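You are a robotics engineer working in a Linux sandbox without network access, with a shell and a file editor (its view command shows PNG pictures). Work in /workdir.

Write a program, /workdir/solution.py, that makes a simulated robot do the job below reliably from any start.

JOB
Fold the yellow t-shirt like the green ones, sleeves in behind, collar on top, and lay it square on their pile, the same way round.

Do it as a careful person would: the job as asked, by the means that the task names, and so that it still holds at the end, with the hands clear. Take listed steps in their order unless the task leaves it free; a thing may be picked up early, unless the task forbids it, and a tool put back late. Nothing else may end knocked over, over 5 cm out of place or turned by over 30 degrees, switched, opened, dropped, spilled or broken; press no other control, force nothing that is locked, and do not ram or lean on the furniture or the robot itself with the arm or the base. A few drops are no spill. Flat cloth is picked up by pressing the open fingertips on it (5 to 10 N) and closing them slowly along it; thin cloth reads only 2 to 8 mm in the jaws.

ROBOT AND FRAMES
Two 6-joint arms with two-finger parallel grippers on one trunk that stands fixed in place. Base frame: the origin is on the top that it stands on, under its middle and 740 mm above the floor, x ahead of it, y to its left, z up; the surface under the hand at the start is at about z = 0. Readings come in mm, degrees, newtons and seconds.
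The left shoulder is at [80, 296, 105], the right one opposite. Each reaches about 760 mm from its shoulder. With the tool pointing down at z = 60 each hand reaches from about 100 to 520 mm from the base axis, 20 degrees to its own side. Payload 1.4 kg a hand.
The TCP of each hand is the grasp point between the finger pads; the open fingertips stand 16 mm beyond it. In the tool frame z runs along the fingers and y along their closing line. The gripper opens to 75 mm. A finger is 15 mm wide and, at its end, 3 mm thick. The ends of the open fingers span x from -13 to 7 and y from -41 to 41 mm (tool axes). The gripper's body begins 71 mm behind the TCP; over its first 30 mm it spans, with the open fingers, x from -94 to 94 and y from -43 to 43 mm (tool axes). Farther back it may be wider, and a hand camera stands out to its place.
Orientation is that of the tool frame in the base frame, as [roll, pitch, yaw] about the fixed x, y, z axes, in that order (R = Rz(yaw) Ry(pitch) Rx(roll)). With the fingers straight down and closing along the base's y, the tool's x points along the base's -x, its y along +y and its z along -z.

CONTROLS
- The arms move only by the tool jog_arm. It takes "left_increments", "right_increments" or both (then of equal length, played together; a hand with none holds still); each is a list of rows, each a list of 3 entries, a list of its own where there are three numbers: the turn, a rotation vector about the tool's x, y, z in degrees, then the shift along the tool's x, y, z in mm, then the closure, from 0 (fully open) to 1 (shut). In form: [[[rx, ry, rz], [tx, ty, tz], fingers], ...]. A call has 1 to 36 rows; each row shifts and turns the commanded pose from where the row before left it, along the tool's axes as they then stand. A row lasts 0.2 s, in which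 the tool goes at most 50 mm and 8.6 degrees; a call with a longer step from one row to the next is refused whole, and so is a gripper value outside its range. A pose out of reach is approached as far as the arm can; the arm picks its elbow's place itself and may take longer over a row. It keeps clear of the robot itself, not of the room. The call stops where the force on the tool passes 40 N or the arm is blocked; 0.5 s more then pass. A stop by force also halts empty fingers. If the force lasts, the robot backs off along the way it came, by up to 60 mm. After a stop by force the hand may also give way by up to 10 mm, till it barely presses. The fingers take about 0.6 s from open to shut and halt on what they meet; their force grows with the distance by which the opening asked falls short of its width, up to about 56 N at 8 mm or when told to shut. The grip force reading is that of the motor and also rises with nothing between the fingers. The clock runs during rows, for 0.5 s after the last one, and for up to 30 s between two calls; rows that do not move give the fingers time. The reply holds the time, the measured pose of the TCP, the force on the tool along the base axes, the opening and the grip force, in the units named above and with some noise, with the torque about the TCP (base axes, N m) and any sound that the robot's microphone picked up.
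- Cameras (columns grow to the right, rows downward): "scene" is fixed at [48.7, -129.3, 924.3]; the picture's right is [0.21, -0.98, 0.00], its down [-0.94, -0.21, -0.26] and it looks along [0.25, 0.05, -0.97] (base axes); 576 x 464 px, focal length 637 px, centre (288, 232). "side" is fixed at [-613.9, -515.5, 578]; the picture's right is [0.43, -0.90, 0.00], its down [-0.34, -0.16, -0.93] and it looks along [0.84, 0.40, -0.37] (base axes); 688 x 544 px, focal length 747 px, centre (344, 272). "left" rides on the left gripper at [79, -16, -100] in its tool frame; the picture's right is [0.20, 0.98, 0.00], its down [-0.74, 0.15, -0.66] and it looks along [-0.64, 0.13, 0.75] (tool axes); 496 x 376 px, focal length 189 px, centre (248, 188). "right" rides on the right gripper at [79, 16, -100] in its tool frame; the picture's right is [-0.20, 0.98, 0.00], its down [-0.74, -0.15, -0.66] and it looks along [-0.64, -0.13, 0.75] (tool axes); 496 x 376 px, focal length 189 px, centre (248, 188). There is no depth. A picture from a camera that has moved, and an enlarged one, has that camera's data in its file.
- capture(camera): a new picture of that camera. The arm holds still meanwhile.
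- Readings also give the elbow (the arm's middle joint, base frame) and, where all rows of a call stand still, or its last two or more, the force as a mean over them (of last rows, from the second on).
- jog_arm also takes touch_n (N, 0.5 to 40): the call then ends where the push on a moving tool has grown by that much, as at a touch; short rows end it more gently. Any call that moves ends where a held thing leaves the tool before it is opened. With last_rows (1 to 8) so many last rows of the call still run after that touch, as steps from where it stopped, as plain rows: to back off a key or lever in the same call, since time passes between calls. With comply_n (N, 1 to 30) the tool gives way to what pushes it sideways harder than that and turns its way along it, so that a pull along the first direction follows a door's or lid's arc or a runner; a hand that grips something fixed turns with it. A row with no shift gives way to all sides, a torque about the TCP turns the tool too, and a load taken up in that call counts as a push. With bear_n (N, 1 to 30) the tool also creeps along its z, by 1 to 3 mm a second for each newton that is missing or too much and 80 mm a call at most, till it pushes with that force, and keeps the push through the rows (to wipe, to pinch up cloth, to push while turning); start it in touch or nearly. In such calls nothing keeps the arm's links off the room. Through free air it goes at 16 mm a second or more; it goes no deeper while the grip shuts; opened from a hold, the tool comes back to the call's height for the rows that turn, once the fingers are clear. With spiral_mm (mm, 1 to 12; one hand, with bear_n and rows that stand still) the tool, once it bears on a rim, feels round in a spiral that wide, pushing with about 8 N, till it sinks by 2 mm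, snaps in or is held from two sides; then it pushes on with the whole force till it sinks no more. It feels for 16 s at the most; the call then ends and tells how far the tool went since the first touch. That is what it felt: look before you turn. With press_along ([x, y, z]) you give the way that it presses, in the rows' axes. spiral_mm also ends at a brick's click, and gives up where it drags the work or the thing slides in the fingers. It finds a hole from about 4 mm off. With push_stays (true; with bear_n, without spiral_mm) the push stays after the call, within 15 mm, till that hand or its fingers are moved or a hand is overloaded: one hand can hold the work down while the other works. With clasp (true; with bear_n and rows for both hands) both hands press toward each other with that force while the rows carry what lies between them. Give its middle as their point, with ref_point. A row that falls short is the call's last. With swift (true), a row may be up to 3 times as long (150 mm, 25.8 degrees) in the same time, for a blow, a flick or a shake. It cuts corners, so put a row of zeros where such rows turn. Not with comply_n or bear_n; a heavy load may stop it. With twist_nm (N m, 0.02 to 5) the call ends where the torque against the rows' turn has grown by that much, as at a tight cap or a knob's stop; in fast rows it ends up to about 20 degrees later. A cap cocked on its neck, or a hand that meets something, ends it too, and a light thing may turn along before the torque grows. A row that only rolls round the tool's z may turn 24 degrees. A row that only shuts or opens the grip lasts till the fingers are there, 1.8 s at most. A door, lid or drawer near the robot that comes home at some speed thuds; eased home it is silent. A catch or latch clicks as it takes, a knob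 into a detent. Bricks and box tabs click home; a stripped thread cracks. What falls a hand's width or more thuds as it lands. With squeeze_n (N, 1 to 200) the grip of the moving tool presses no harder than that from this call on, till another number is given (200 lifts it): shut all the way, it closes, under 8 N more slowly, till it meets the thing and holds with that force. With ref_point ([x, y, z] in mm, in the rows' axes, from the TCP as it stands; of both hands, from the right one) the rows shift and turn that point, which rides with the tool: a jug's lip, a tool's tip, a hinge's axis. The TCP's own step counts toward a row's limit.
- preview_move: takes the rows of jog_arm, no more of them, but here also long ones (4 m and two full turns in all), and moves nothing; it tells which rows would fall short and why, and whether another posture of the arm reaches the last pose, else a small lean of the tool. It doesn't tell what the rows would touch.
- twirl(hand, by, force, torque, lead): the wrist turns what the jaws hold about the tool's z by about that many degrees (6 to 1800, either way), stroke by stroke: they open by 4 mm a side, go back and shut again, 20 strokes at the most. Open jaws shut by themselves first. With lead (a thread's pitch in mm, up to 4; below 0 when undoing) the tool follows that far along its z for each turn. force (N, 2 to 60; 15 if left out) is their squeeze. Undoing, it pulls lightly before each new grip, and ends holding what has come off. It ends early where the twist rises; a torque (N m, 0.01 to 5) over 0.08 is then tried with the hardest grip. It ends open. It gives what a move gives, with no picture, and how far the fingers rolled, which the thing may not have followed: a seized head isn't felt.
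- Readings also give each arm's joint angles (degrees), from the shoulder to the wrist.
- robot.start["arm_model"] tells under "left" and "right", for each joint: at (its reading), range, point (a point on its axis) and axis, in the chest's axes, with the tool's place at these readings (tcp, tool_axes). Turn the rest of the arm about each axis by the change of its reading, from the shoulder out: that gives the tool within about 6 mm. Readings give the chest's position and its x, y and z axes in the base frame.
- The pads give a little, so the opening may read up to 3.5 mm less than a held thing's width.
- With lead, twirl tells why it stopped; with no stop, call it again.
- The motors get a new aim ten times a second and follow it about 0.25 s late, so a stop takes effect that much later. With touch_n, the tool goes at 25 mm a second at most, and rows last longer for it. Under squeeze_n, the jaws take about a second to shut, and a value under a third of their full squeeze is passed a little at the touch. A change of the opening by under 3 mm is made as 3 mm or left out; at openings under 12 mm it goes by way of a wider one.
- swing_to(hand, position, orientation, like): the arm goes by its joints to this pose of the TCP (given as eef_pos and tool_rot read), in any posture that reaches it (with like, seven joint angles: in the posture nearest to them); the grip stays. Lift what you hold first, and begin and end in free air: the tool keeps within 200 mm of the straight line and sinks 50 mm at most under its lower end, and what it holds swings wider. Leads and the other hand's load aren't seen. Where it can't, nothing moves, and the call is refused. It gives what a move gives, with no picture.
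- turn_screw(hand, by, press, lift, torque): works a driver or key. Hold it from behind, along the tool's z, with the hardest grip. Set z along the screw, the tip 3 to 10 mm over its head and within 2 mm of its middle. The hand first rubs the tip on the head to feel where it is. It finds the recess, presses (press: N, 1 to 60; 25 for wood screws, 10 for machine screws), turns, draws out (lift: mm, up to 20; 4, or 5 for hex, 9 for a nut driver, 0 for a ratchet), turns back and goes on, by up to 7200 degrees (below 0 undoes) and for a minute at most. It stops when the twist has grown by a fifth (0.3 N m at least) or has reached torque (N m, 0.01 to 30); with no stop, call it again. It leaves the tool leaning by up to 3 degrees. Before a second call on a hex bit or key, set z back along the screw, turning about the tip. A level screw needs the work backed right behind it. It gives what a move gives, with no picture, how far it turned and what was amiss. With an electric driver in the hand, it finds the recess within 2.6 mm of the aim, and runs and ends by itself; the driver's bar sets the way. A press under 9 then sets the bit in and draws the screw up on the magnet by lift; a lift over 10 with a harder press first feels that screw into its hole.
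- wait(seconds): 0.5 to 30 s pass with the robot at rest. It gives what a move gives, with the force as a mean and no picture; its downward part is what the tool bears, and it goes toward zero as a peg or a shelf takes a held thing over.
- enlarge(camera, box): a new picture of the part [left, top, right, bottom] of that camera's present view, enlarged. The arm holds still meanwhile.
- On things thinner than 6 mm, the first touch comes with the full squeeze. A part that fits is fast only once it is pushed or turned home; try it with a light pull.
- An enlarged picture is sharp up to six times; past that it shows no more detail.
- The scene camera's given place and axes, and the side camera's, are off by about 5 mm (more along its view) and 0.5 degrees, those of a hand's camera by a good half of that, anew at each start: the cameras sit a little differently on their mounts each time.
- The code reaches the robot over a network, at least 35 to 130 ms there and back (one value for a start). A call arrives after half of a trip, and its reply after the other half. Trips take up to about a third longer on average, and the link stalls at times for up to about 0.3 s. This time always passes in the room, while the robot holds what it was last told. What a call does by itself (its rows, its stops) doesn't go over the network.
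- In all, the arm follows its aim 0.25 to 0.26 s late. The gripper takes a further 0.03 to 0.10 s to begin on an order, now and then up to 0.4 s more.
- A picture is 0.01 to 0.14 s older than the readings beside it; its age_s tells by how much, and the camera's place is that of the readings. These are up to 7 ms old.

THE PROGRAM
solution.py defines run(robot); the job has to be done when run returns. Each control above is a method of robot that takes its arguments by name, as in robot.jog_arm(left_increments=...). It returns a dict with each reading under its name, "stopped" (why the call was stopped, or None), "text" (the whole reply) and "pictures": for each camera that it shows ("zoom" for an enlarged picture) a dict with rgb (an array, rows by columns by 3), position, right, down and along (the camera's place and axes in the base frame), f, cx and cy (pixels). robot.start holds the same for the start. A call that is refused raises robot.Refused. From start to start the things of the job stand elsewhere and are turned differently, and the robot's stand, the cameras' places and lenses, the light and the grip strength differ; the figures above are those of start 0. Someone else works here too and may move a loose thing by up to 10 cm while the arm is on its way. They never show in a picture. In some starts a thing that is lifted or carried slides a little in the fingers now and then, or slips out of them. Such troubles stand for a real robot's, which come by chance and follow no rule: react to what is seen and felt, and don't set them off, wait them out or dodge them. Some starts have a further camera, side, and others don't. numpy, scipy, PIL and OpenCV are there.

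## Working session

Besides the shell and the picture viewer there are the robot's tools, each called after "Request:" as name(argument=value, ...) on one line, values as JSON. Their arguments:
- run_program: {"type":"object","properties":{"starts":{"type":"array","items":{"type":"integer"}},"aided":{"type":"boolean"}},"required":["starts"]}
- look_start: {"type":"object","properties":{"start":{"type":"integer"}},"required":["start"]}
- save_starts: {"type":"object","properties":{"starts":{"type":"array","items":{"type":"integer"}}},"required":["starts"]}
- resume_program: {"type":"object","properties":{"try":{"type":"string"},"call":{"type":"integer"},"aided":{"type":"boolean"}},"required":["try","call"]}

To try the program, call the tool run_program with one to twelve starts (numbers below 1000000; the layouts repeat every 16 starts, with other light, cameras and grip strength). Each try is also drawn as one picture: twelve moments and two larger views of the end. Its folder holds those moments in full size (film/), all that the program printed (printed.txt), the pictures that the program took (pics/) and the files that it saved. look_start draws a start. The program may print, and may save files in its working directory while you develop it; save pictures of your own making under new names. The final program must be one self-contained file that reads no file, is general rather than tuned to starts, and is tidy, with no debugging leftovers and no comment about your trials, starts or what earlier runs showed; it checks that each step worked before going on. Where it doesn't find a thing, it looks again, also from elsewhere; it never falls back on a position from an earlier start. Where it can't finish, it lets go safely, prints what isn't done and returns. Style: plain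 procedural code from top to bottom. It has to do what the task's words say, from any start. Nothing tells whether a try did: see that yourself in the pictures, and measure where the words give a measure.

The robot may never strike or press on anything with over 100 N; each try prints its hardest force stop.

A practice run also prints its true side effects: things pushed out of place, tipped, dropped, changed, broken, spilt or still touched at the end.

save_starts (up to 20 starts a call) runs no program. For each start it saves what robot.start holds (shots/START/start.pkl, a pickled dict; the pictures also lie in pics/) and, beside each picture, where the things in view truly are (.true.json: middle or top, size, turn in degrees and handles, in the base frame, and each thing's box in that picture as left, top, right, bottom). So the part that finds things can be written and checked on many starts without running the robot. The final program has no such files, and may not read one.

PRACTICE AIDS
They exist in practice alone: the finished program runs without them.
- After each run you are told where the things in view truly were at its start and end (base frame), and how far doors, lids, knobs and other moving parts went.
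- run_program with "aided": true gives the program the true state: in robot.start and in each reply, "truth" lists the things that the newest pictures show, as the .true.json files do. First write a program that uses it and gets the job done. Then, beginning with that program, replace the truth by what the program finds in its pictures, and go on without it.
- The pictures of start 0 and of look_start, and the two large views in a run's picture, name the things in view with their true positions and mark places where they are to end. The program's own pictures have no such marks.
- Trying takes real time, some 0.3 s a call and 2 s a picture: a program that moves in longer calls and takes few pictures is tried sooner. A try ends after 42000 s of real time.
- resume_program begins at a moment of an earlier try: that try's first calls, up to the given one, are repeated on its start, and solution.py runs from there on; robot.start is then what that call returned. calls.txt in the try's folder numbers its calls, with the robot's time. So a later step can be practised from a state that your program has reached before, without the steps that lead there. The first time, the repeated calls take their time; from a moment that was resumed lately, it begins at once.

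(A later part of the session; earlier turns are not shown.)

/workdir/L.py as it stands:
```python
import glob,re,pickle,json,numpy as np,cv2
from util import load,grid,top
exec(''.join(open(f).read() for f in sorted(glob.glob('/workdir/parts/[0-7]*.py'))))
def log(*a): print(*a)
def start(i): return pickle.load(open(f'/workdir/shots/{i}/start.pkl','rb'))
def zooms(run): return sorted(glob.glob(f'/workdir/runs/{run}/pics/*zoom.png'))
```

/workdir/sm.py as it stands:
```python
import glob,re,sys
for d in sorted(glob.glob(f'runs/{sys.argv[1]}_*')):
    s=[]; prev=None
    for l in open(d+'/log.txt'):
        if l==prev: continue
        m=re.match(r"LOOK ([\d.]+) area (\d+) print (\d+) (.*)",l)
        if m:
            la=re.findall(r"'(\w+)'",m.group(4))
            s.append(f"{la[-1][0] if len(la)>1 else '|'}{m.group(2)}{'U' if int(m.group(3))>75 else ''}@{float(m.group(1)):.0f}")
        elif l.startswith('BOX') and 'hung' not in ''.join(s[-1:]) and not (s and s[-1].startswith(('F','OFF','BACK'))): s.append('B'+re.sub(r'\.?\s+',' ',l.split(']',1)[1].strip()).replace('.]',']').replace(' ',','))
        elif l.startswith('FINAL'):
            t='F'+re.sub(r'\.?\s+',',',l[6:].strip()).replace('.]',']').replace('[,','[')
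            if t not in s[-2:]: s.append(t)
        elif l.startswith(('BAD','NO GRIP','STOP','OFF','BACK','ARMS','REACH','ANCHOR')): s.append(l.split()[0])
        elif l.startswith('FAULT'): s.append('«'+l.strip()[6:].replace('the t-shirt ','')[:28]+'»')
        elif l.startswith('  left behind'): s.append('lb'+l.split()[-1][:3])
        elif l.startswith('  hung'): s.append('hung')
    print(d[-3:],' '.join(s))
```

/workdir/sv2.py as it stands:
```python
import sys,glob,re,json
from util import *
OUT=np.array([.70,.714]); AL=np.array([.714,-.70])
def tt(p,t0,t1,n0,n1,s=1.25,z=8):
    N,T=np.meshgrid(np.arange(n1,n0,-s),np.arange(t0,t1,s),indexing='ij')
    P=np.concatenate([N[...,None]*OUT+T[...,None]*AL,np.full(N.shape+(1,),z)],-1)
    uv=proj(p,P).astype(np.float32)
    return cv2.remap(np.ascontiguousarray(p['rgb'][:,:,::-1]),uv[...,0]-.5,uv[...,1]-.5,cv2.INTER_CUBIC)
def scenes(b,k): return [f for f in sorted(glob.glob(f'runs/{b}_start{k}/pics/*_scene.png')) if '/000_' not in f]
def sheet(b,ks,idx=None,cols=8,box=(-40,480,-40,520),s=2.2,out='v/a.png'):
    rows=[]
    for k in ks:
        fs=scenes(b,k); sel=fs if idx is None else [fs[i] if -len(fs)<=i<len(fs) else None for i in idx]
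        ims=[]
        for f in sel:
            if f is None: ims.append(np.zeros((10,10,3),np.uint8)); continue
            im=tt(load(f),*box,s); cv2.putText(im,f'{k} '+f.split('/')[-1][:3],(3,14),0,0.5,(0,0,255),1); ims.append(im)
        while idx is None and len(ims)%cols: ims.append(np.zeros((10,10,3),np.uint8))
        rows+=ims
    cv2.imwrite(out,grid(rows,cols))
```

```bash
cd /workdir; cat parts/70_stack.py parts/80_job.py
```

```text
# ---------------------------------------------------------------- onto the pile
# The folded shirt is hung by the corners of its collar's end and laid on the pile, crease first.

CORNER = 80.0
SET_BACK = {"left": 8.0, "right": 17.0}
STRETCH = {"left": np.array([-1.0, 13.0]), "right": np.array([1.0, -21.0])}
SIDE_SEEN = 7.0


def view_of(xy, aside=(0.0, 0.0), radius=165.0):
    """The pose from which the right hand's camera sees all round a place, as nearly from above it, or so far aside, as it can."""
    steps = np.arange(-200.0, 201.0, 40.0)
    over = xy + aside
    ranges = (over[0] + steps, over[1] + steps, np.arange(230.0, 451.0, 55.0), np.arange(15.0, 76.0, 15.0), np.arange(-45.0, 46.0, 15.0),
              np.arange(-105.0, 106.0, 35.0), (opening(14.0),))
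    poses = np.stack(np.meshgrid(*ranges, indexing="ij"), -1).reshape(-1, 7)
    axes, lens = axes_of("right", poses), room["right lens"]
    rim = np.array([[*(xy + radius * toward(a)), PILE_TOP] for a in np.arange(0.0, 360.0, 30.0)])
    pixels, depth = project(lens, (rim - poses[:, None, :3]) @ axes)
    column, row = np.abs(pixels[..., 0] - lens["cx"]), pixels[..., 1] - lens["cy"]
    seen = (depth > 50.0) & (column < lens["cx"] - 20.0) & (row > 15.0 - lens["cy"]) & (row < np.minimum(1.3 * column - 55.0, 70.0))
    sight = poses[:, :3] + axes @ lens["position"] - [*over, PILE_TOP]
    cost = 25.0 * (~seen).sum(1) + np.degrees(np.arccos(sight[:, 2] / np.linalg.norm(sight, axis=1)))
    poses = poses[np.argsort(cost + 0.02 * np.abs(poses[:, 5]) + 0.05 * np.abs(poses[:, 4]))[:10000]]
    return poses[np.argmax(slack("right", poses) >= 4.0)]


def look_from(robot, pose):
    """A picture of the right hand's camera from a pose."""
    move(robot, {"right": route_to("right", pose, 150.0)}, speed=300.0, rest=2)
    reply = robot.capture(camera="right")
    told(reply)  # DEV
    return reply["pictures"]["right"]


def set_right(robot, middle, axis):
    """The pile's middle as the right hand finds it from close above the right corner of its crease, or None."""
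    to_middle, found = PILE_CORNER @ frame_of(axis), None
    axes = Rot.from_euler("z", heading(axis) - 90.0, degrees=True).as_matrix() @ DOWN
    for _ in range(3):
        pose = pose_of("right", np.array([*(middle - 0.5 * to_middle), PILE_TOP + 50.0]), axes, opening(14.0))
        corner = pile_corner(look_from(robot, tipped("right", pose, -to_middle, 25.0)), measured("right")[:3], axis)
        log("  corner", corner is not None and (frame_of(axis) @ (corner + to_middle - middle)).round())  # DEV
        if corner is None or np.linalg.norm(corner + to_middle - middle) > 100.0:
            break
        found, guess, middle = corner + to_middle, middle, corner + to_middle
        if np.linalg.norm(found - guess) < 30.0:
            break
    return found


def find_pile(robot, *guesses):
    """The pile, with the pose from which it was seen from above."""
    for guess in guesses + (spot(590.0, 60.0), spot(600.0, -130.0), spot(600.0, 250.0), spot(400.0, 100.0)):
        for _ in range(3):
            pose = view_of(guess)
            picture, tips = look_from(robot, pose), measured("right")[:3]
            pile = pile_in(picture, tips)
            if pile is None:
                break
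            if pile["sure"] and np.linalg.norm(pile["middle"] - guess) < 70.0:
                closer = pile_in(picture, tips, set_right(robot, pile["middle"], pile["axis"]))
                return {**(closer if closer["sure"] else pile), "view": pose}
            guess = pile["middle"]
    raise Unfinished("the pile of green t-shirts can't be seen")


def holds_at(hand, seam, point, axis, slant):
    """Poses that hold a corner of the collar's end while the shirt trails from it at a slant; and their costs.

    seam is the line, in the tool's axes, along which the cloth leaves the fingers; it may bend about this line."""
    poses = np.array([[*point, tilt, lean, 0.0, 1.0] for tilt in np.arange(-20.0, 111.0, 4.0) for lean in np.arange(-12.0, 61.0, 4.0)])
    down, inward = -np.array([*toward(slant)[1] * axis, toward(slant)[0]]), np.array([*-SIDE[hand] * left_of(axis), 0.0])
    ahead, along = frame_of(toward(CORNER)) @ [down, inward]
    seen = along @ axes_of(hand, poses)
    poses[:, 5] = np.clip(wrap(np.degrees(np.arctan2(seen[:, 1], seen[:, 0])) - heading(seam)), -135.0, 25.0)
    poses = np.vstack([changed(np.zeros(7), spin=roll) + poses for roll in (0.0, 15.0, 30.0)])
    axes = axes_of(hand, poses)
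    off = axes @ seam - along
    cost = (off ** 2).sum(1) - axes[:, :, 2] @ (0.5 * ahead - {"left": 0.3, "right": 1.6}[hand] * UP)
    cost -= 3.0 * np.minimum(slack(hand, poses) - 1.0, 0.0)
    best = np.argsort(cost)[np.arange(30) ** 2]
    return poses[best], cost[best]


def best_pair(left, right):
    """Of poses with costs for the left hand and for the right, the best two that keep the arms apart."""
    i, j = np.indices((len(left[0]), len(right[0]))).reshape(2, -1)
    best = np.argmin(left[1][i] + right[1][j] - 0.1 * np.minimum(arms_apart(left[0][i], right[0][j]) - 32.0, 0.0))
    return {"left": left[0][i[best]], "right": right[0][j[best]]}


def laying_routes(held, box, pile):
    """Routes that hang the folded shirt from its collar's end, and lay it on the pile, crease first.

    The crease is set down a little beyond its place and drawn there, so that the shirt lies taut."""
    axis, middle = pile["axis"], pile["middle"] + 6.0 * left_of(pile["axis"])
    places = {h: frame_of(box["axis"]) @ (hold[:2] - box["middle"]) + STRETCH[h] for h, hold in held.items()}
    length = 0.5 * (box["size"][0] + places["left"][0] + places["right"][0])
    longer = 0.5 * (places["left"][0] - places["right"][0])
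    farthest = max(reach("left", middle + (places["left"] - [back, 0.0]) @ frame_of(axis)) for back in (0.0, length))
    beyond = np.array([-12.0, 7.0]) @ frame_of(axis)
    middle = middle - np.clip(farthest - 780.0, 0.0, 14.0) * toward(facing("left", middle))
    turn, low, high = wrap(heading(axis) - heading(box["axis"])), PILE_TOP + 30.0, PILE_TOP + length + 25.0
    ways = corner_ways(box["axis"], CORNER)
    seams = {h: -SIDE[h] * left_of(ways[h]) @ axes_of(h, hold)[0, :2] for h, hold in held.items()}

    def step(at, way, back, z, slant):
        choices = []
        for hand, side in SIDE.items():
            up, ahead = side * longer * (toward(slant) - [0.0, 1.0])
            xy = at + (places[hand] + [ahead - back, 0.0]) @ frame_of(way)
            choices.append(holds_at(hand, seams[hand], [*xy, max(z + up, low + 0.45 * droop_of(hand, xy))], way, slant))
        return best_pair(*choices)

    pairs = [{h: changed(hold, z=24.0) for h, hold in held.items()}, step(box["middle"], box["axis"], 35.0, 100.0, 45.0),
             step(box["middle"], box["axis"], 120.0, 175.0, 0.0)]
    pairs += [step((1.0 - s) * box["middle"] + s * (middle + beyond), toward(heading(box["axis"]) + s * turn), back, high, 0.0)
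              for s, back in ((0.0, 150.0), (0.5, 150.0), (1.0, length + 6.0))]
    pairs += [step(middle + share * beyond, axis, share * length, low + rise * (high - low), slant)
              for share, rise, slant in ((1.01, 0.82, 0.0), (0.57, 0.52, 25.0), (0.19, 0.16, 60.0), (0.0, 0.0, 80.0))]
    return {h: [pair[h] for pair in pairs] for h in SIDE}


def take_pack(robot, pack, farther):
    """Pinches the folded shirt at the two corners where its shoulders lie on its hem. Returns the holds, or None.

    With the hands leaned outward, their outer fingers scoop up the lowest layer too."""
    axis, ways = pack["axis"], corner_ways(pack["axis"], CORNER)
    frame, grips, depths = {"hem": pack["middle"], "axis": axis}, {}, {}
    for hand, side in SIDE.items():
        hem = frame_of(axis) @ (pack["hems"][hand] - pack["middle"])
        station = np.clip(hem[0], 0.5 * pack["size"][0] - 68.0, 0.5 * pack["size"][0] - 35.0) - SET_BACK[hand] - farther
        edge = side_edge(pack, frame, side, [station])[0]
        depths[hand] = np.clip(edge - side * hem[1] + 32.0, 36.0, 48.0)
        grip = grips_for({hand: (places_on(frame, station, side * edge) - depths[hand] * ways[hand], heading(ways[hand]), 0.0)}, 2.0)
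        if grip is None:
            return None
        grips[hand] = [tipped(hand, grip[hand], ways[hand], 16.0)]
        log("  holds", hand, hem.round(), round(station), round(edge))  # DEV
    grips = {h: route[0] for h, route in leaned_apart(grips, 30.0).items()}
    held = take_hold(robot, grips, {h: -way for h, way in ways.items()}, depths, max(depths.values()) + 16.0, 4.0, -8.0 * axis)
    return held and {h: hold for h, (hold, _) in held.items()}


def lift_pack(robot, pack, pile):
    """Raises the folded shirt by its collar's end. Returns the rest of its way to the pile, or None.

    If its hem stays behind on the table, the shoulders are laid back on it and it is taken anew."""
    for farther in (0.0, 10.0, 20.0):
        held = take_pack(robot, pack, farther)
        routes = held and laying_routes(held, pack, pile)
        if held and carry(robot, {h: route[:3] for h, route in routes.items()}, 200.0):
            seen = shirt_in(scene_picture(robot), least=0.05)
            behind = seen and ((seen["points"] - 0.5 * (held["left"] + held["right"])[:2]) @ pack["axis"]).max()
            show("  raised"); log("  left behind", behind)  # DEV
            if seen is None or behind < 4.0:
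                return {h: route[3:] for h, route in routes.items()}
            lows = {h: changed(hold, z=32.0, tilt=routes[h][1][3]) for h, hold in held.items()}
            set_down(robot, {h: [routes[h][1], changed(low, z=50.0), low] for h, low in lows.items()}, 150.0)
            let_go(robot, {h: 22.0 * way for h, way in corner_ways(pack["axis"], CORNER).items()})
        shirt = look(robot)
        pack = {**pack, **shirt, **box_of(shirt, pack["axis"])}
        boxed(pack)  # DEV
        if not is_neat(pack):
            break
    return None


def lay_on_pile(robot, pack, pile):
    """Carries the folded shirt to the pile and lays it down there. False if the hands lose it or get no hold."""
    routes = lift_pack(robot, pack, pile)
    if routes is None or not carry(robot, {h: route[:3] for h, route in routes.items()}, 200.0, rest=1):
        return False
    show("  hung"); peek(robot)  # DEV
    if not set_down(robot, {h: route[3:] for h, route in routes.items()}, 150.0):
        return False
    show("  laid"); peek(robot)  # DEV
    away = {"left": -40.0 * toward(facing("left", aim["left"])), "right": 14.0 * corner_ways(pile["axis"], CORNER)["right"]}
    let_go(robot, away, gap=28.0, stay=True)
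    let_go(robot, hands=["left"])
    return True


def offset_on(shirt, pile):
    """How far the shirt is shifted along and across the pile, and how far it is turned on it."""
    return frame_of(pile["axis"]) @ (shirt["middle"] - pile["middle"]), wrap(heading(shirt["axis"]) - heading(pile["axis"]))


def shirt_on(robot, pile):
    """The yellow shirt with its box, and how far the green shows beyond that, as seen from above the pile; or None."""
    picture = drooped(look_from(robot, pile["view"]), measured("right")[:3], pile["droop"])
    shirt = shirt_in(picture, PILE_TOP + 16.0)
    if shirt is None:
        return None
    box, (colours, shown) = box_of(shirt, pile["axis"]), sample(picture, GRID, PILE_TOP)
    green = GRID[ndimage.binary_opening(np.logical_and(*green_mask(colours, shown & on_table(GRID))))]
    beyond = (np.abs((green - box["middle"]) @ frame_of(box["axis"]).T) - 0.5 * box["size"]).max(1)
    return {**shirt, **box, "green": np.sort(np.append(np.zeros(80), beyond[beyond < 140.0]))[-80]}


def sticks_out(robot, pile):
    """Whether anything of the shirt hangs out on the pile's right side, which the view from above hides."""
    frame = frame_of(pile["axis"])
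    view = view_of(pile["middle"] + np.array([0.0, -70.0]) @ frame, np.array([-60.0, -160.0]) @ frame, 120.0)
    shirt = shirt_in(look_from(robot, view), PILE_TOP + 16.0)
    if shirt is None:
        return False
    stations = np.arange(-140.0, 141.0, 4.0)
    edge = -edges_along(shirt["points"], pile["middle"], pile["axis"], stations)[:, 0]
    stations, edge = stations[np.isfinite(edge)], edge[np.isfinite(edge)]
    slope = np.clip(np.median((edge[15:] - edge[:-15]) / 60.0), -0.2, 0.2)
    bulge = edge - slope * stations - np.median(edge - slope * stations)
    log("SIDEVIEW", round(bulge.max()), round(np.median(edge)), bulge[::3].round().astype(int).tolist())  # DEV
    return bulge.max() > 17.0


def fault_of(shirt, pile, tolerance=24.0):
    """What is wrong with the way the shirt lies on the pile, or None. Its edges may be off the pile's by tolerance."""
    if shirt is None or np.linalg.norm(shirt["middle"] - pile["middle"]) > 100.0:
        return "the t-shirt is not on the pile"
    (shift, turn), excess = offset_on(shirt, pile), np.abs(shirt["size"] - FOLDED - [0.0, SIDE_SEEN])
    boxed(shirt); log("FINAL", shift.round(), round(turn), shirt["size"].round(), "green", round(shirt["green"]))  # DEV
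    to_collar = frame_of(shirt["axis"]) @ (shirt["middle"] - shirt["print"].mean(0)) if face_up(shirt) else np.zeros(2)
    if to_collar[0] < 10.0 or abs(turn) > 20.0:
        return "the t-shirt is not the same way round as the others"
    if (excess > 21.0).any() or shirt["fill"] < 0.86 or shirt["out"] > 16.0 or abs(to_collar[1]) > 24.0:
        return "the t-shirt is not folded neatly to the size of the others"
    if (np.abs(shift) + 0.5 * excess > tolerance).any() or abs(turn) > 0.35 * tolerance:
        return "the t-shirt does not lie square on the pile"
    return "the green t-shirts show beside the yellow one" if shirt["green"] > 30.0 else None


def take_off(robot, shirt, pile):
    """Lifts the shirt off the pile, as far as it lies on it, and draws it out on the table."""
    local = (shirt["points"] - pile["middle"]) @ frame_of(pile["axis"]).T
    inside = ndimage.binary_erosion(shirt["mask"], iterations=10)[shirt["mask"]]
    above = inside & (np.abs(local) < 0.5 * FOLDED - 35.0).all(1)
    if above.any():
        xy = shirt["points"][above][np.argmax(local[above] @ [1.0, -1.0])]
        grips = grips_for({"right": (xy, facing("right", xy) + 90.0, 45.0)}, PILE_TOP + 10.0)
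        if take_hold(robot, grips, {"right": -pile["axis"]}) and carry(robot, {"right": [held_at("right", xy, 400.0)]}, 200.0):
            draw_out(robot)


def bring_near(robot):
    """Finds the pile and, if the left hand can't reach over it, slides it nearer. Returns it as it stands then."""
    pile = room["pile"] = find_pile(robot, *([room["pile"]["middle"]] if "pile" in room else []))
    room.setdefault("home", pile)
    for _ in range(3):
        if left_reach(pile["middle"], pile["axis"]) > FAR:
            log("STEP", step_nearer(pile).round())  # DEV
            room["pile"] = {**pile, "middle": slide_pile(robot, pile["middle"], pile["axis"], step_nearer(pile), 5.0)}
            pile = room["pile"] = find_pile(robot, room["pile"]["middle"])
    let_go(robot)
    return pile


def from_home():
    return np.linalg.norm(room["pile"]["middle"] - room["home"]["middle"]) if "home" in room else 0.0


def put_back(robot, shirt):
    """Slides the pile back to where it stood. A shirt that lies neatly on it shows where it gets to, and is returned as seen there."""
    home = room["home"]
    for tolerance in (24.0, 36.0, 42.0):
        if from_home() < tolerance:
            break
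        pile, middle, before = room["pile"], room["pile"]["middle"], shirt
        for step in steps_home(pile, home["middle"])[1]:
            log("STEP", step.round())  # DEV
            middle = slide_pile(robot, middle, pile["axis"], step, 20.0)
        room["pile"] = {**home, "middle": middle, "axis": pile["axis"]}
        shirt = before and shirt_on(robot, room["pile"])
        if shirt:
            room["pile"]["middle"] = pile["middle"] + shirt["middle"] - before["middle"]
            room["pile"]["axis"] = toward(heading(pile["axis"]) + heading(shirt["axis"]) - heading(before["axis"]))
        log("BACK", last["time"], (room["pile"]["middle"] - home["middle"]).round())  # DEV
    return shirt


def stack_up(robot, pack):
    """Puts the folded shirt on the pile, and the pile back in its place if it lies well.

    Returns the shirt as it is seen then, and what is wrong with it."""
    pile = bring_near(robot)
    if not lay_on_pile(robot, pack, pile):
        let_go(robot)
    shirt = shirt_on(robot, pile)
    fault = fault_of(shirt, pile)
    if shirt and sticks_out(robot, pile):
        fault = fault or "a part of the t-shirt sticks out"
    if ONCE: room["home"] = room["pile"]  # DEV
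    if fault is None:
        shirt = put_back(robot, shirt)
        fault = fault_of(shirt, room["pile"], 32.0)
    return shirt, fault


# ---------------------------------------------------------------- the job

def get_ready(robot):
    """Takes in how the arms and the cameras stand, and clears the view of the table."""
    last.update(robot.start)
    for hand in SIDE:
        aim[hand] = measured(hand)
    pictures = robot.start["pictures"]
    room["scene error"] = scene_error(pictures["scene"])
    room["side"] = pictures.get("side")  # DEV
    axes, picture = axes_of("right", aim["right"])[0], pictures["right"]
    room["right lens"] = {**picture, "position": (np.asarray(picture["position"], float) - aim["right"][:3]) @ axes,
                          **{k: np.asarray(picture[k], float) @ axes for k in ("right", "down", "along")}}
    let_go(robot)


def do_job(robot):
    """Spreads, folds and stacks the shirt; begins again from the table while the result is not neat."""
    fault = "the t-shirt is not folded"
    while last["time"] < PATIENCE:
        pack = fold_up(robot, *spread_out(robot))
        if pack is None:
            log("BAD FOLD", last["time"])  # DEV
            if ONCE: return  # DEV
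            continue
        shirt, fault = stack_up(robot, pack)
        log("FAULT", last["time"], fault)  # DEV
        if AGAIN and not room.get("again"): room["again"] = fault = "again"  # DEV
        if ONCE and fault: return print("DEV", fault)  # DEV
        if fault is None:
            return
        if last["time"] > PATIENCE - 250.0:
            break
        if shirt:
            take_off(robot, shirt, room["pile"])
        if not holds("right"):
            let_go(robot)
    raise Unfinished(fault)


def run(robot):
    get_ready(robot)
    try:
        do_job(robot)
        print("The t-shirt lies folded on the pile.")
    except Unfinished as why:
        log("UNFINISHED", why)  # DEV
        print("Not done:", why)
        let_go(robot)
        if "home" in room:
            put_back(robot, None)
    if from_home() > 48.0:
        print("Not done: the pile is not back in its place")
    let_go(robot)
```

```bash
cd /workdir; cat pk.py; python sm.py 049 | cut -c1-260; python tr.py 049 | uniq
```

```text
# pk.py BATCH starts: per attempt: flat, strip, lifted, pack, views on the pile
from ov import *
from sv2 import tt
import os
def events(d):
    T=[float(l.split()[1]) for l in open(d+'/calls.txt') if 'capture' in l or 'enlarge' in l]
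    P=list(zip(T,[f for f in sorted(glob.glob(d+'/pics/*.png')) if '/000_' not in f]))
    def at(t,cam): return min((abs(a-t),f) for a,f in P if f.endswith(cam+'.png'))[1]
    L=open(d+'/log.txt').read().split('\n'); out=[]; x=None; seen=set(); onpile=False
    for i,l in enumerate(L):
        if l.startswith('LOOK'): look=float(l.split()[1]); onpile=False; first=True
        if l.startswith('STRIP'):
            if first: out.append(None); out.append(('S',at(look,'scene'))); first=False
            strip=float(l.split()[1])
        if l.startswith('  lifted'): out.append(('S',at(strip,'scene'))); out.append(('S',at(float(l.split()[1]),'scene')))
        if l.startswith('PILE'): x=[float(v) for v in l.split('[')[1].split(']')[0].split()]
        if l.startswith('  hung'): onpile=True
        if l.startswith('BACK'): onpile=None
        if l.startswith('BOX') and onpile is not None:
            t=float(l.split()[1])
            if t in seen: continue
            seen.add(t); out.append(('v',at(t,'right'),x) if onpile else ('s',at(t,'scene')))
    return out
if __name__=='__main__':
    cols=int(sys.argv[2]); size=min(2000//cols,340); ims=[]
    for k in sys.argv[3:]:
        d=f'runs/{sys.argv[1]}_start{k}'
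        for e in events(d):
            if e is None:
                while len(ims)%min(cols,6): ims.append(np.zeros((size,size,3),np.uint8))
                continue
            tag=os.path.basename(e[1])[:3]
            if e[0]=='v': im=overlay(d[5:],tag,e[2],size)
            else:
                im=tt(load(e[1]),50,380,70,400,330/size) if e[0]=='s' else tt(load(e[1]),-30,470,-20,480,500/size)
                cv2.putText(im,k+' '+tag,(3,16),0,0.55,(0,0,255),2)
            ims.append(im[:size,:size])
    cv2.imwrite('v/a.png',grid(ims,cols))
176 |30@2 d103@43 h135@64 ARMS B40,[230,197],0.97,12 lb-7. hung F[-8,-13],3,[236,230],green,0 «211.8 is not folded neatly t»
178 |31@3 d88@42 h138@62 B38,[230,214],0.97,14 BAD
179 |30@2 d104@40 h131@61 B40,[217,199],0.98,11 lb-30 hung F[2,-3],-7,[212,213],green,5 «175.6 None»
180 |30@2 d105@58 h127@78 B47,[228,208],0.96,12 lb2.0 hung F[1,5],-1,[232,224],green,0 «213.3 is not folded neatly t»
181 |30@2 d101@40 h138@60 B48,[218,194],0.98,7 lb-57 hung F[-6,10],5,[218,215],green,0 «210.3 is not folded neatly t»
182 |31@3 d106@33 h135@53 STOP ARMS B41,[216,200],0.99,10 lb-6. hung F[2,-25],-4,[211,204],green,13 «197.9 is not folded neatly t»
183 |31@2 d111@41 h133@61 B41,[221,190],0.99,11 lb-29 hung F[-2,-5],-1,[215,195],green,0 «201.9 None»
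184 |30@3 d86@36 h128@56 B41,[223,180],0.98,15 lb-37 hung F[-10,-2],-1,[199,190],green,7 «182.8 is not the same way ro»
185 |30@2 STOP d52@21 d103@73 h133@94 ARMS ARMS B43,[210,189],0.98,9 lb-37 hung F[9,-10],-4,[213,201],green,12 «225.2 None»
188 |31@2 d103@33 h134@54 ARMS ARMS STOP STOP ARMS B51,[216,177],0.97,10 lb-45 hung F[-7,2],-2,[206,185],green,0 «173.6 is not folded neatly t»
190 |31@2 d107@35 h136@55 B48,[234,219],0.95,13 BAD
191 |30@2 d98@40 h138@60 B37,[227,195],0.98,11 STOP lb-33 hung F[-3,12],3,[222,211],green,0 «177.5 None»
049_176 [ -8. -13.] 3 [236. 230.]  | crease [[-86, -139], [-136, 66]] collar [[103, -68], [83, 91]] neck [106.  10.] top 87 pile err [10. -5.] -1
049_179 [ 2. -3.] -7 [212. 213.]  | crease [[-101, -92], [-91, 107]] collar [[96, -90], [105, 79]] neck [98. -7.] top 83 pile err [ 5. -0.] -1
049_180 [1. 5.] -1 [232. 224.]  | crease [[-113, -94], [-93, 95]] collar [[85, -86], [88, 107]] neck [109.  10.] top 87 pile err [ 6. 12.] 1
049_181 [-6. 10.] 5 [218. 215.]  | crease [[-102, -104], [-115, 92]] collar [[96, -67], [69, 113]] neck [95. 15.] top 86 pile err [4. 0.] -1
049_182 [  2. -25.] -4 [211. 204.]  | crease [[-107, -112], [-59, 63]] collar [[95, -90], [110, 66]] neck [ 99. -28.] top 97 pile err [ -5. -10.] 2
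049_183 [-2. -5.] -1 [215. 195.]  | crease [[-104, -97], [-98, 91]] collar [[100, -86], [102, 88]] neck [103.   5.] top 80 pile err [ 0. -2.] 0
049_184 [-10.  -2.] -1 [199. 190.]  | crease [[-109, -101], [-98, 88]] collar [[66, -76], [83, 69]] neck [ 46. -11.] top 99 pile err [ -4. -15.] -2
049_185 [  9. -10.] -4 [213. 201.]  | crease [[-99, -101], [-90, 86]] collar [[82, -111], [110, 68]] neck [106. -17.] top 77 pile err [4. 5.] -3
049_188 [-7.  2.] -2 [206. 185.]  | crease [[-109, -91], [-115, 86]] collar [[88, -71], [106, 64]] neck [96. 16.] top 87 pile err [ 2. -7.] 2
049_191 [-3. 12.] 3 [222. 211.]  | crease [[-108, -95], [-107, 104]] collar [[98, -60], [87, 100]] neck [82.  3.] top 81 pile err [-1.  3.] -1
```

```bash
cd /workdir; python pk.py 049 12 176 177 178 179 180 181 182 183 184 185 188 190 191 2>&1 | tail -3; ls runs | tail -14
```

```text
    T=[float(l.split()[1]) for l in open(d+'/calls.txt') if 'capture' in l or 'enlarge' in l]
                                    ~~~~^^^^^^^^^^^^^^^^
FileNotFoundError: [Errno 2] No such file or directory: 'runs/049_start177/calls.txt'
048_start174
048_start175
049_start176
049_start178
049_start179
049_start180
049_start181
049_start182
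049_start183
049_start184
049_start185
049_start188
049_start190
049_start191
```

```bash
cd /workdir; python pk.py 049 12 176 178 179 180 181 182 183 184 185 188 190 191 2>&1 | tail -3; grep -h "STRIP\|past\|HALF\|flat" runs/049_start{176,178,180,190,183}/log.txt | cut -c1-220
```

```text
  flat 135 315 414 3.0 [214. 427.] 45
STRIP 64.0 -1.0 [156, 156, 156, 157, 156, 157, 156, 155, 157, 157, 157, 157, 195, 205, 205, 197, 173, 175, 163] 122.0
STRIP 64.0 1.0 [154, 155, 155, 155, 157, 156, 157, 157, 157, 157, 156, 157, 157, 179, 194, 213, 206, 196, 180] 129.0
  past 76.9 [6, 10, 12, 15, 15, 16, 17, 17, 18, 17, 14, 15, 17, 20, 22, 28, 32, 32] [21. 36.]
  past 78.7 [1, 3, 3, 4, 4, 3, 2, 3, 5, 4, 3, 2, -1, 0, 5, 9, 19, 25] [ 6. 10.]
  past 80.0 [-2, 0, 0, -1, 0, -1, -3, -3, -1, -2, -3, -3, -6, -7, 0, 4, 12, 20] [-1. -1.]
STRIP 85.3 -1.0 [91, 92, 92, 92, 94, 94, 92, 92, 92, 89, 88, 87, 84, 80, 85, 89, 97, 102, 102] 21.0
STRIP 85.3 1.0 [154, 155, 155, 155, 157, 157, 157, 157, 157, 157, 157, 157, 157, 179, 195, 213, 207, 195, 178] 129.0
  past 102.0 [15, 14, 12, 12, 12, 12, 13, 12, 13, 12, 12, 12, 12, 11, 12, 13, 14, 6] [22. 21.]
  past 103.7 [4, 5, 5, 6, 7, 6, 7, 6, 7, 8, 7, 7, 6, 6, 5, 6, 5, 0] [11.  9.]
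  past 105.0 [-5, -2, -2, -1, 1, 0, 1, 2, 3, 3, 4, 3, 3, 2, 3, 3, 3, -2] [-2.  5.]
STRIP 110.6 -1.0 [84, 88, 89, 90, 93, 92, 94, 93, 93, 91, 90, 88, 85, 83, 89, 91, 97, 104, 102] 23.0
STRIP 110.6 1.0 [86, 89, 89, 90, 91, 90, 92, 91, 91, 91, 91, 90, 89, 89, 89, 88, 88, 84, 78] 5.0
  past 119.1 [-6, -2, 0, 1, 3, 5, 7, 7, 7, 6, 5, 5, 3, 1, 0, -4, -6, -9] [-8.]
  past 120.7 [-6, -2, 0, 1, 3, 5, 7, 7, 9, 6, 6, 5, 3, 4, 2, 1, -2, -6] [-4.]
STRIP 125.1 -1.0 [84, 88, 89, 90, 93, 94, 95, 95, 96, 94, 93, 92, 91, 90, 89, 90, 87, 84, 82] 9.0
STRIP 125.1 1.0 [86, 89, 89, 90, 91, 92, 92, 91, 91, 91, 91, 90, 90, 88, 88, 87, 87, 83, 75] 5.0
HALF 153.1 329 4 [-299.   13.] [array([396., -79.]), array([391.,  79.])] [array([382., -43.]), array([365.,  44.])] [(np.float64(13.039719074317167), np.float64(82.49240517968605)), (np.float64(24.132979661418148), np.f
  flat 138 319 423 8.0 [218. 433.] 44
STRIP 61.9 -1.0 [163, 159, 159, 159, 158, 158, 159, 159, 158, 158, 156, 156, 158, 163, 206, 205, 198, 185, 162] 123.0
STRIP 61.9 1.0 [159, 159, 159, 158, 159, 159, 158, 158, 159, 158, 157, 156, 194, 206, 217, 232, 235, 193, 171] 153.0
  past 72.2 [13, 14, 16, 17, 18, 19, 19, 21, 21, 22, 20, 19, 18, 19, 21, 22, 23, 22] [29. 36.]
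  past 74.0 [7, 9, 9, 11, 11, 11, 12, 13, 14, 14, 15, 13, 12, 11, 11, 11, 11, 7] [16. 20.]
  past 75.6 [-3, -1, -2, -3, 0, 1, 2, 3, 4, 5, 5, 5, 3, 2, -1, 1, 2, -2] [-3.  2.]
STRIP 80.5 -1.0 [92, 92, 92, 93, 95, 94, 94, 93, 93, 94, 93, 92, 91, 89, 87, 87, 87, 84, 81] 7.0
STRIP 80.5 1.0 [157, 157, 157, 157, 159, 158, 158, 160, 159, 158, 156, 155, 197, 207, 220, 233, 236, 192, 170] 152.0
STRIP 98.9 -1.0 [86, 88, 90, 91, 93, 94, 94, 95, 94, 96, 94, 95, 93, 91, 89, 88, 87, 85, 77] 9.0
STRIP 98.9 1.0 [102, 101, 94, 80, 70, 68, 63, 59, 60, 65, 70, 76, 83, 91, 96, 102, 107, 111, 107] 30.0
  past 113.6 [14, 11, 3, -9, -18, -18, -23, -21, -16, -9, -5, -2, -1, -1, -1, -4, -7, -7] [-8.]
  past 115.0 [14, 11, 3, -9, -17, -18, -23, -21, -16, -9, -5, -1, 1, 0, 0, -1, -6, -4] [-8.]
STRIP 124.0 -1.0 [86, 88, 90, 91, 93, 94, 94, 95, 94, 96, 94, 95, 91, 89, 89, 86, 86, 82, 76] 9.0
STRIP 124.0 1.0 [102, 103, 95, 85, 73, 72, 67, 65, 71, 76, 81, 86, 93, 96, 101, 105, 108, 112, 104] 30.0
  past 132.0 [17, 14, 8, -2, -11, -15, -14, -11, -6, -2, 2, 5, 5, 5, 3, 1, -1, -10] [-3.]
  past 133.4 [17, 13, 8, -1, -11, -15, -15, -11, -6, -2, 2, 5, 6, 5, 5, 3, 1, 99] [4.]
STRIP 137.9 -1.0 [86, 88, 90, 91, 94, 94, 94, 95, 94, 95, 94, 94, 91, 89, 89, 86, 86, 82, 76] 8.0
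STRIP 137.9 1.0 [102, 106, 99, 90, 80, 73, 71, 73, 81, 83, 88, 90, 94, 95, 97, 98, 96, 96, 99] 17.0
HALF 156.0 320 -10 [-272.  -13.] [array([383., -74.]), array([381.,  97.])] [array([375., -43.]), array([365.,  72.])] [(np.float64(10.642617127097807), np.float64(107.58401853281036)), (np.float64(20.26289380732184), np
  flat 127 308 418 5.0 [200. 424.] 49
STRIP 78.0 -1.0 [155, 154, 154, 154, 152, 154, 154, 154, 152, 152, 152, 151, 185, 193, 201, 196, 186, 170, 131] 117.0
STRIP 78.0 1.0 [155, 152, 153, 154, 154, 155, 154, 154, 152, 152, 151, 150, 152, 164, 163, 158, 151, 144, 139] 79.0
  past 90.6 [99, 11, 4, 4, 2, 1, -1, 1, 6, 6, 10, 12, 17, 22, 26, 30, 30, 33] [ 7. 36.]
  past 92.2 [99, 9, 3, 5, 1, -1, -4, -7, -8, -14, -12, -10, -4, 4, 10, 16, 21, 16] [ 8. 10.]
  past 93.4 [99, 12, 3, 3, 1, -1, -4, -7, -9, -15, -18, -19, -10, -2, 3, 12, 18, 8] [ 6. -0.]
STRIP 98.5 -1.0 [96, 95, 93, 94, 91, 88, 86, 83, 80, 76, 75, 76, 80, 89, 95, 102, 108, 105, 85] 27.0
STRIP 98.5 1.0 [156, 153, 153, 153, 153, 154, 154, 153, 153, 151, 151, 150, 152, 164, 162, 159, 151, 143, 136] 79.0
  past 113.5 [1, 4, 4, 4, 4, 2, 0, -1, -3, -3, -3, -3, -2, 3, 11, 13, -20, -16] [ 7. -1.]
  past 114.7 [3, 6, 6, 6, 4, 1, 0, -2, -3, -4, -4, -4, -3, 3, 11, 15, -18, -14] [ 9. -2.]
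  past 116.0 [-1, 2, 3, 4, 3, 2, 1, -2, -2, -2, -4, -4, -3, 3, 11, 15, -17, -14] [ 5. -2.]
STRIP 121.3 -1.0 [92, 94, 93, 94, 90, 88, 86, 82, 82, 76, 79, 82, 89, 95, 100, 108, 113, 109, 90] 30.0
STRIP 121.3 1.0 [90, 92, 94, 93, 93, 90, 90, 89, 87, 86, 84, 83, 83, 88, 97, 98, 73, 69, 74] 18.0
  past 133.7 [0, 3, 3, 4, -1, -1, -4, -6, -7, -13, -12, -13, -15, -18, -23, -30, -31, -33] [-8.]
  past 134.9 [0, 3, 3, 2, -1, -1, -4, -6, -7, -12, -9, -9, -9, -11, -13, -20, -24, -26] [-8.]
STRIP 139.2 -1.0 [92, 92, 93, 94, 90, 88, 86, 84, 82, 76, 79, 79, 81, 85, 84, 78, 76, 73, 68] 4.0
STRIP 139.2 1.0 [90, 92, 94, 93, 93, 90, 90, 89, 87, 86, 84, 83, 84, 88, 98, 98, 73, 69, 74] 18.0
HALF 163.3 342 -4 [-299.    3.] [array([373., -68.]), array([386.,  73.])] [array([376., -52.]), array([376.,  50.])] [(np.float64(11.155106769246135), np.float64(97.15470939743695)), (np.float64(24.48896440008946), np.f
  flat 136 320 426 6.0 [212. 429.] 46
STRIP 54.7 -1.0 [158, 159, 158, 157, 158, 160, 160, 160, 161, 160, 159, 159, 158, 173, 174, 189, 191, 188, 166, 124] 108.0
STRIP 54.7 1.0 [162, 159, 157, 157, 159, 160, 160, 159, 159, 160, 160, 161, 163, 180, 179, 180, 181, 181, 175, 142] 100.0
  past 66.6 [5, 7, 8, 11, 12, 14, 15, 16, 17, 17, 16, 16, 15, 15, 13, 14, 15, 16] [16. 27.]
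  past 68.1 [-5, -1, 1, 4, 5, 7, 8, 9, 10, 9, 9, 8, 8, 6, 4, 5, 6, 5] [ 3. 10.]
  past 69.5 [-6, -2, -1, 1, 2, 4, 5, 5, 4, 5, 5, 4, 2, -1, -3, -2, 0, 1] [1. 1.]
STRIP 79.1 -1.0 [91, 93, 93, 94, 94, 94, 95, 94, 93, 93, 92, 91, 90, 88, 84, 84, 85, 85, 87, 89] 7.0
STRIP 79.1 1.0 [161, 159, 157, 157, 158, 159, 158, 159, 159, 159, 158, 159, 163, 178, 179, 180, 181, 181, 175, 139] 98.0
STRIP 103.5 -1.0 [88, 91, 92, 93, 94, 94, 94, 94, 94, 92, 92, 92, 89, 87, 84, 85, 87, 86, 88, 89] 7.0
STRIP 103.5 1.0 [123, 123, 123, 122, 123, 125, 125, 128, 130, 133, 137, 142, 163, 167, 172, 173, 176, 177, 158, 122] 94.0
  past 112.0 [31, 32, 33, 32, 31, 23, 16, 18, 17, 16, 16, 16, 14, 12, 14, 13, 14, 13] [24.]
  past 113.5 [31, 31, 30, 25, 17, 15, 14, 11, 9, 8, 6, 5, 3, 2, 3, 3, 4, 2] [6.]
STRIP 117.9 -1.0 [88, 91, 92, 93, 94, 94, 94, 94, 94, 92, 92, 90, 89, 87, 84, 85, 85, 86, 88, 89] 7.0
STRIP 117.9 1.0 [124, 123, 123, 120, 118, 108, 103, 103, 100, 97, 95, 94, 92, 88, 91, 91, 90, 89, 85, 84] 33.0
  past 130.3 [-3, 1, 3, 4, 6, 8, 11, 12, 14, 16, 16, 18, 16, 15, 16, 12, 10, 6] [5.]
  past 131.6 [-1, 2, 4, 5, 9, 11, 13, 14, 16, 18, 17, 18, 16, 16, 16, 12, 10, 6] [9.]
  past 132.9 [-7, -3, 0, 2, 6, 8, 11, 14, 16, 16, 17, 18, 16, 16, 16, 12, 10, 6] [1.]
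STRIP 138.8 -1.0 [91, 92, 93, 93, 94, 94, 94, 94, 94, 92, 92, 90, 89, 87, 84, 84, 85, 86, 88, 89] 7.0
STRIP 138.8 1.0 [89, 92, 95, 96, 99, 100, 101, 101, 103, 105, 103, 103, 102, 101, 100, 97, 94, 90, 86, 84] 18.0
HALF 168.4 321 -17 [-298.   -3.] [array([394., -89.]), array([413.,  78.])] [array([381., -52.]), array([386.,  41.])] [(np.float64(22.660756086004316), np.float64(126.59938315240443)), (np.float64(15.42698777063573), np
  flat 133 320 413 8.0 [209. 433.] 46
STRIP 61.4 -1.0 [161, 161, 160, 160, 159, 158, 159, 159, 159, 158, 157, 156, 196, 194, 191, 190, 189, 182, 157] 111.0
STRIP 61.4 1.0 [159, 159, 160, 159, 159, 160, 160, 159, 159, 159, 157, 154, 165, 176, 177, 180, 183, 180, 165] 100.0
  past 71.2 [-2, 2, 3, 4, 5, 4, 4, 5, 6, 6, 7, 6, 6, 7, 8, 9, 10, 10] [ 5. 15.]
  past 72.6 [-2, 2, 3, 4, 5, 5, 4, 5, 5, 4, 4, 4, 3, 4, 5, 5, 6, 6] [6. 9.]
  past 73.9 [-5, -1, 0, 1, 2, 2, 1, 1, 1, 0, -2, -1, -1, -1, 0, -1, 0, 1] [ 1. -1.]
STRIP 83.2 -1.0 [86, 89, 90, 91, 92, 92, 91, 91, 90, 89, 89, 88, 87, 86, 88, 87, 86, 85, 84] 4.0
STRIP 83.2 1.0 [157, 157, 159, 160, 159, 160, 160, 159, 159, 160, 159, 156, 165, 177, 177, 180, 183, 181, 165] 99.0
  past 98.8 [-1, 0, 3, 4, 5, 6, 8, 9, 10, 11, 11, 12, 11, 12, 15, 16, 17, 18] [ 6. 29.]
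  past 100.3 [0, 1, 4, 3, 4, 5, 6, 6, 7, 7, 6, 7, 6, 7, 8, 7, 8, 8] [ 6. 13.]
  past 101.6 [-2, -1, 0, 1, 2, 2, 3, 3, 2, 2, 1, 1, 2, 0, 1, 2, 3, 4] [2. 4.]
STRIP 106.9 -1.0 [88, 90, 90, 91, 92, 91, 91, 90, 91, 90, 89, 89, 89, 88, 89, 89, 88, 86, 86] 5.0
STRIP 106.9 1.0 [92, 91, 91, 90, 91, 90, 91, 90, 89, 89, 88, 87, 88, 87, 86, 87, 87, 86, 85] 4.0
HALF 127.2 334 -14 [-294.   -3.] [array([391., -85.]), array([389.,  83.])] [array([383., -56.]), array([371.,  47.])] [(np.float64(7.317156579799745), np.float64(98.33080212574401)), (np.float64(20.70158012603593), np.f
```

View /workdir/v/a.png

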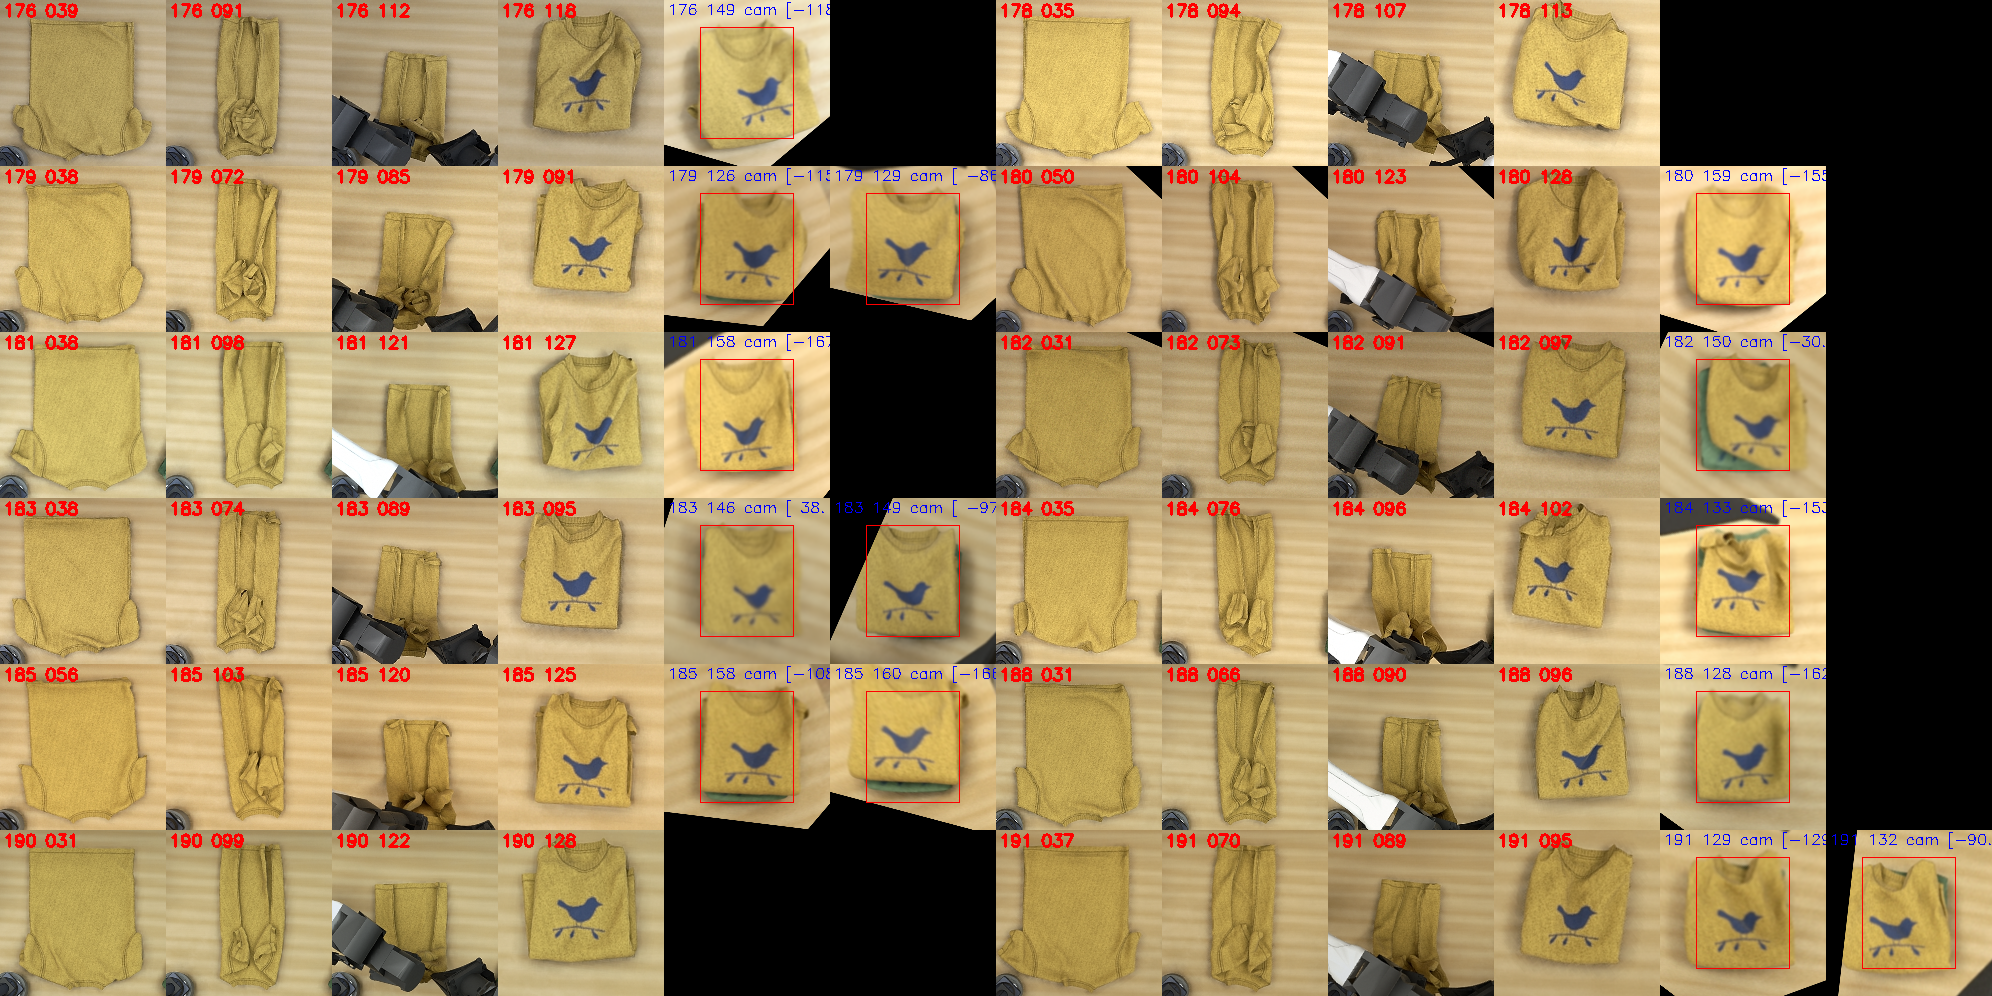

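```bash
cd /workdir; ls runs/049_start183 runs/049_start183/film | head -40; ls runs/049_start183/pics | tail -8; grep -h "truth" runs/049_start183/log.txt | tail -2; python - <<'E'
import json,glob
f=sorted(glob.glob('shots/3/**/*.true.json',recursive=True))[0]
print(open(f).read()[:2500])
E
cat tr.py; cat ov.py
```

```text
runs/049_start183:
calls.txt
film
film.png
log.txt
pics
printed.txt
solution.py

runs/049_start183/film:
00_0s.png
01_16s.png
02_36s.png
03_53s.png
04_67s.png
05_80s.png
06_94s.png
07_107s.png
08_127s.png
09_145s.png
10_181s.png
11_206s.png
139_right.json
139_right.png
140_left.json
140_left.png
146_right.json
146_right.png
149_right.json
149_right.png
   truth [[[411,-268,54],[456,-338,56],[419,-341,59],[341,-301,47]],[450,-259,43],0.28,80,[[273,-387,62],[431,-489,52],[526,-309,52],[378,-217,63]]]
   truth [[[411,-268,54],[456,-338,56],[419,-341,59],[341,-301,47]],[450,-259,43],0.28,80,[[273,-387,62],[431,-489,52],[526,-309,52],[378,-217,63]]]
{"time_s": 0.0, "things": [{"name": "yellow stamped t-shirt", "centre": [228.0, -173.0, 30.0], "corners": [[133.0, -224.0, 2.0], [241.0, -271.0, 35.0], [327.0, -157.0, 50.0], [161.0, -63.0, 19.0]], "top_z": 78.0, "own_corners": [[195.0, -189.0, 2.0], [161.0, -141.0, 2.0], [174.0, -181.0, 23.0], [252.0, -148.0, 2.0]], "lies_open": 0.21, "neck": [207.0, -104.0, 2.0]}, {"name": "folded green t-shirt", "centre": [450.0, -426.0, 31.0], "size": [189.0, 229.0, 21.0], "yaw": -71.0, "tilt": 0, "foot_top_z": [21.0, 42.0]}, {"name": "folded green t-shirt", "centre": [453.0, -417.0, 10.0], "size": [189.0, 229.0, 21.0], "yaw": -73.0, "tilt": 0, "foot_top_z": [-2.0, 22.0]}]}
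# tr.py BATCHGLOB: on-pile measure against truth
import glob,re,json,sys,numpy as np
np.set_printoptions(suppress=True,linewidth=200)
for d in sorted(glob.glob(f'runs/{sys.argv[1]}_*')):
    L=open(d+'/log.txt').read().split('\n'); g=None; tr=None; seen=set(); x=None
    for i,l in enumerate(L):
        if l.startswith('   green'):
            c=json.loads(l[9:].split(']')[0]+']')
            if c[2]>20: g=(np.array(c[:2]),float(l.split(']')[1].split()[0]))
        if l.startswith('   truth'): tr=(i,json.loads(l.split()[1]))
        if l.startswith('PILE'): x=np.array([float(v) for v in l.split('[')[1].split(']')[0].split()])
        if l.startswith('FINAL') and tr and i-tr[0]<6 and tr[0] not in seen:
            seen.add(tr[0]); a=np.radians(g[1]); F=np.array([[np.cos(a),np.sin(a)],[-np.sin(a),np.cos(a)]])
            C=(np.array(tr[1][4])[:,:2]-g[0])@F.T; N=(np.array(tr[1][1])[:2]-g[0])@F.T
            C=C[np.argsort(C[:,0])]; cr=C[:2][np.argsort(C[:2,1])]; co=C[2:][np.argsort(C[2:,1])]
            print(d[5:].replace('start',''),l[6:].split('green')[0],'| crease',cr.round().astype(int).tolist(),'collar',co.round().astype(int).tolist(),'neck',N.round(),'top',tr[1][3],'pile err',((x[:2]-g[0])@F.T).round(),round(x[2]-g[1]))
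from L import *
import sys
def log(*a): pass
def overlay(d,tag,x,size=400):
    f=glob.glob(f'runs/{d}/pics/{tag}_right.png')[0]; p=load(f); x=np.array(x,float)
    r=pickle.load(open('shots/0/start.pkl','rb')) if 0 else None
    R=np.array([p['right'],p['down'],p['along']]); C=np.array([[-0.20,0.98,0],[-0.74,-0.15,-0.66],[-0.64,-0.13,0.75]]); A=R.T@C
    tips=np.array(p['position'])+A@(FINGERTIPS-np.array([79,16,-100.]))
    p=drooped(p,tips,x[3:]); ax=toward(x[2]); st=np.linspace(-170,170,size); xy=x[:2]-st[:,None,None]*ax-st[None,:,None]*left_of(ax)
    im=np.ascontiguousarray(sample(p,xy,PILE_TOP+8)[0][...,::-1].astype(np.uint8)); k=size/340
    cv2.rectangle(im,(int((170-94.5)*k),int((170-114.5)*k)),(int((170+94.5)*k),int((170+114.5)*k)),(0,0,255),1)
    c=frame_of(ax)@(np.array(p['position'])[:2]-x[:2]); cv2.putText(im,f"{d[9:]} {tag} cam {c.round()} z{p['position'][2]:.0f}",(3,14),0,0.5,(255,0,0),1)
    return im
if __name__=='__main__':
    J=[('038_start97','140',[390.4,-344.6,59.4,-0.8,-0.4,9.5]),('038_start99','123',[455.6,-423.2,18.1,0.2,-1.6,17.6]),('038_start105','145',[532.3,-363.5,17.8,-0.8,-1,28.6]),('038_start102','153',[500.3,-281.7,75.6,-2.3,0.3,-14.9]),('038_start102','164',[500.3,-281.7,75.6,-2.3,0.3,-14.9])]
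    cv2.imwrite('v/a.png',grid([overlay(*j) for j in J],5))
```

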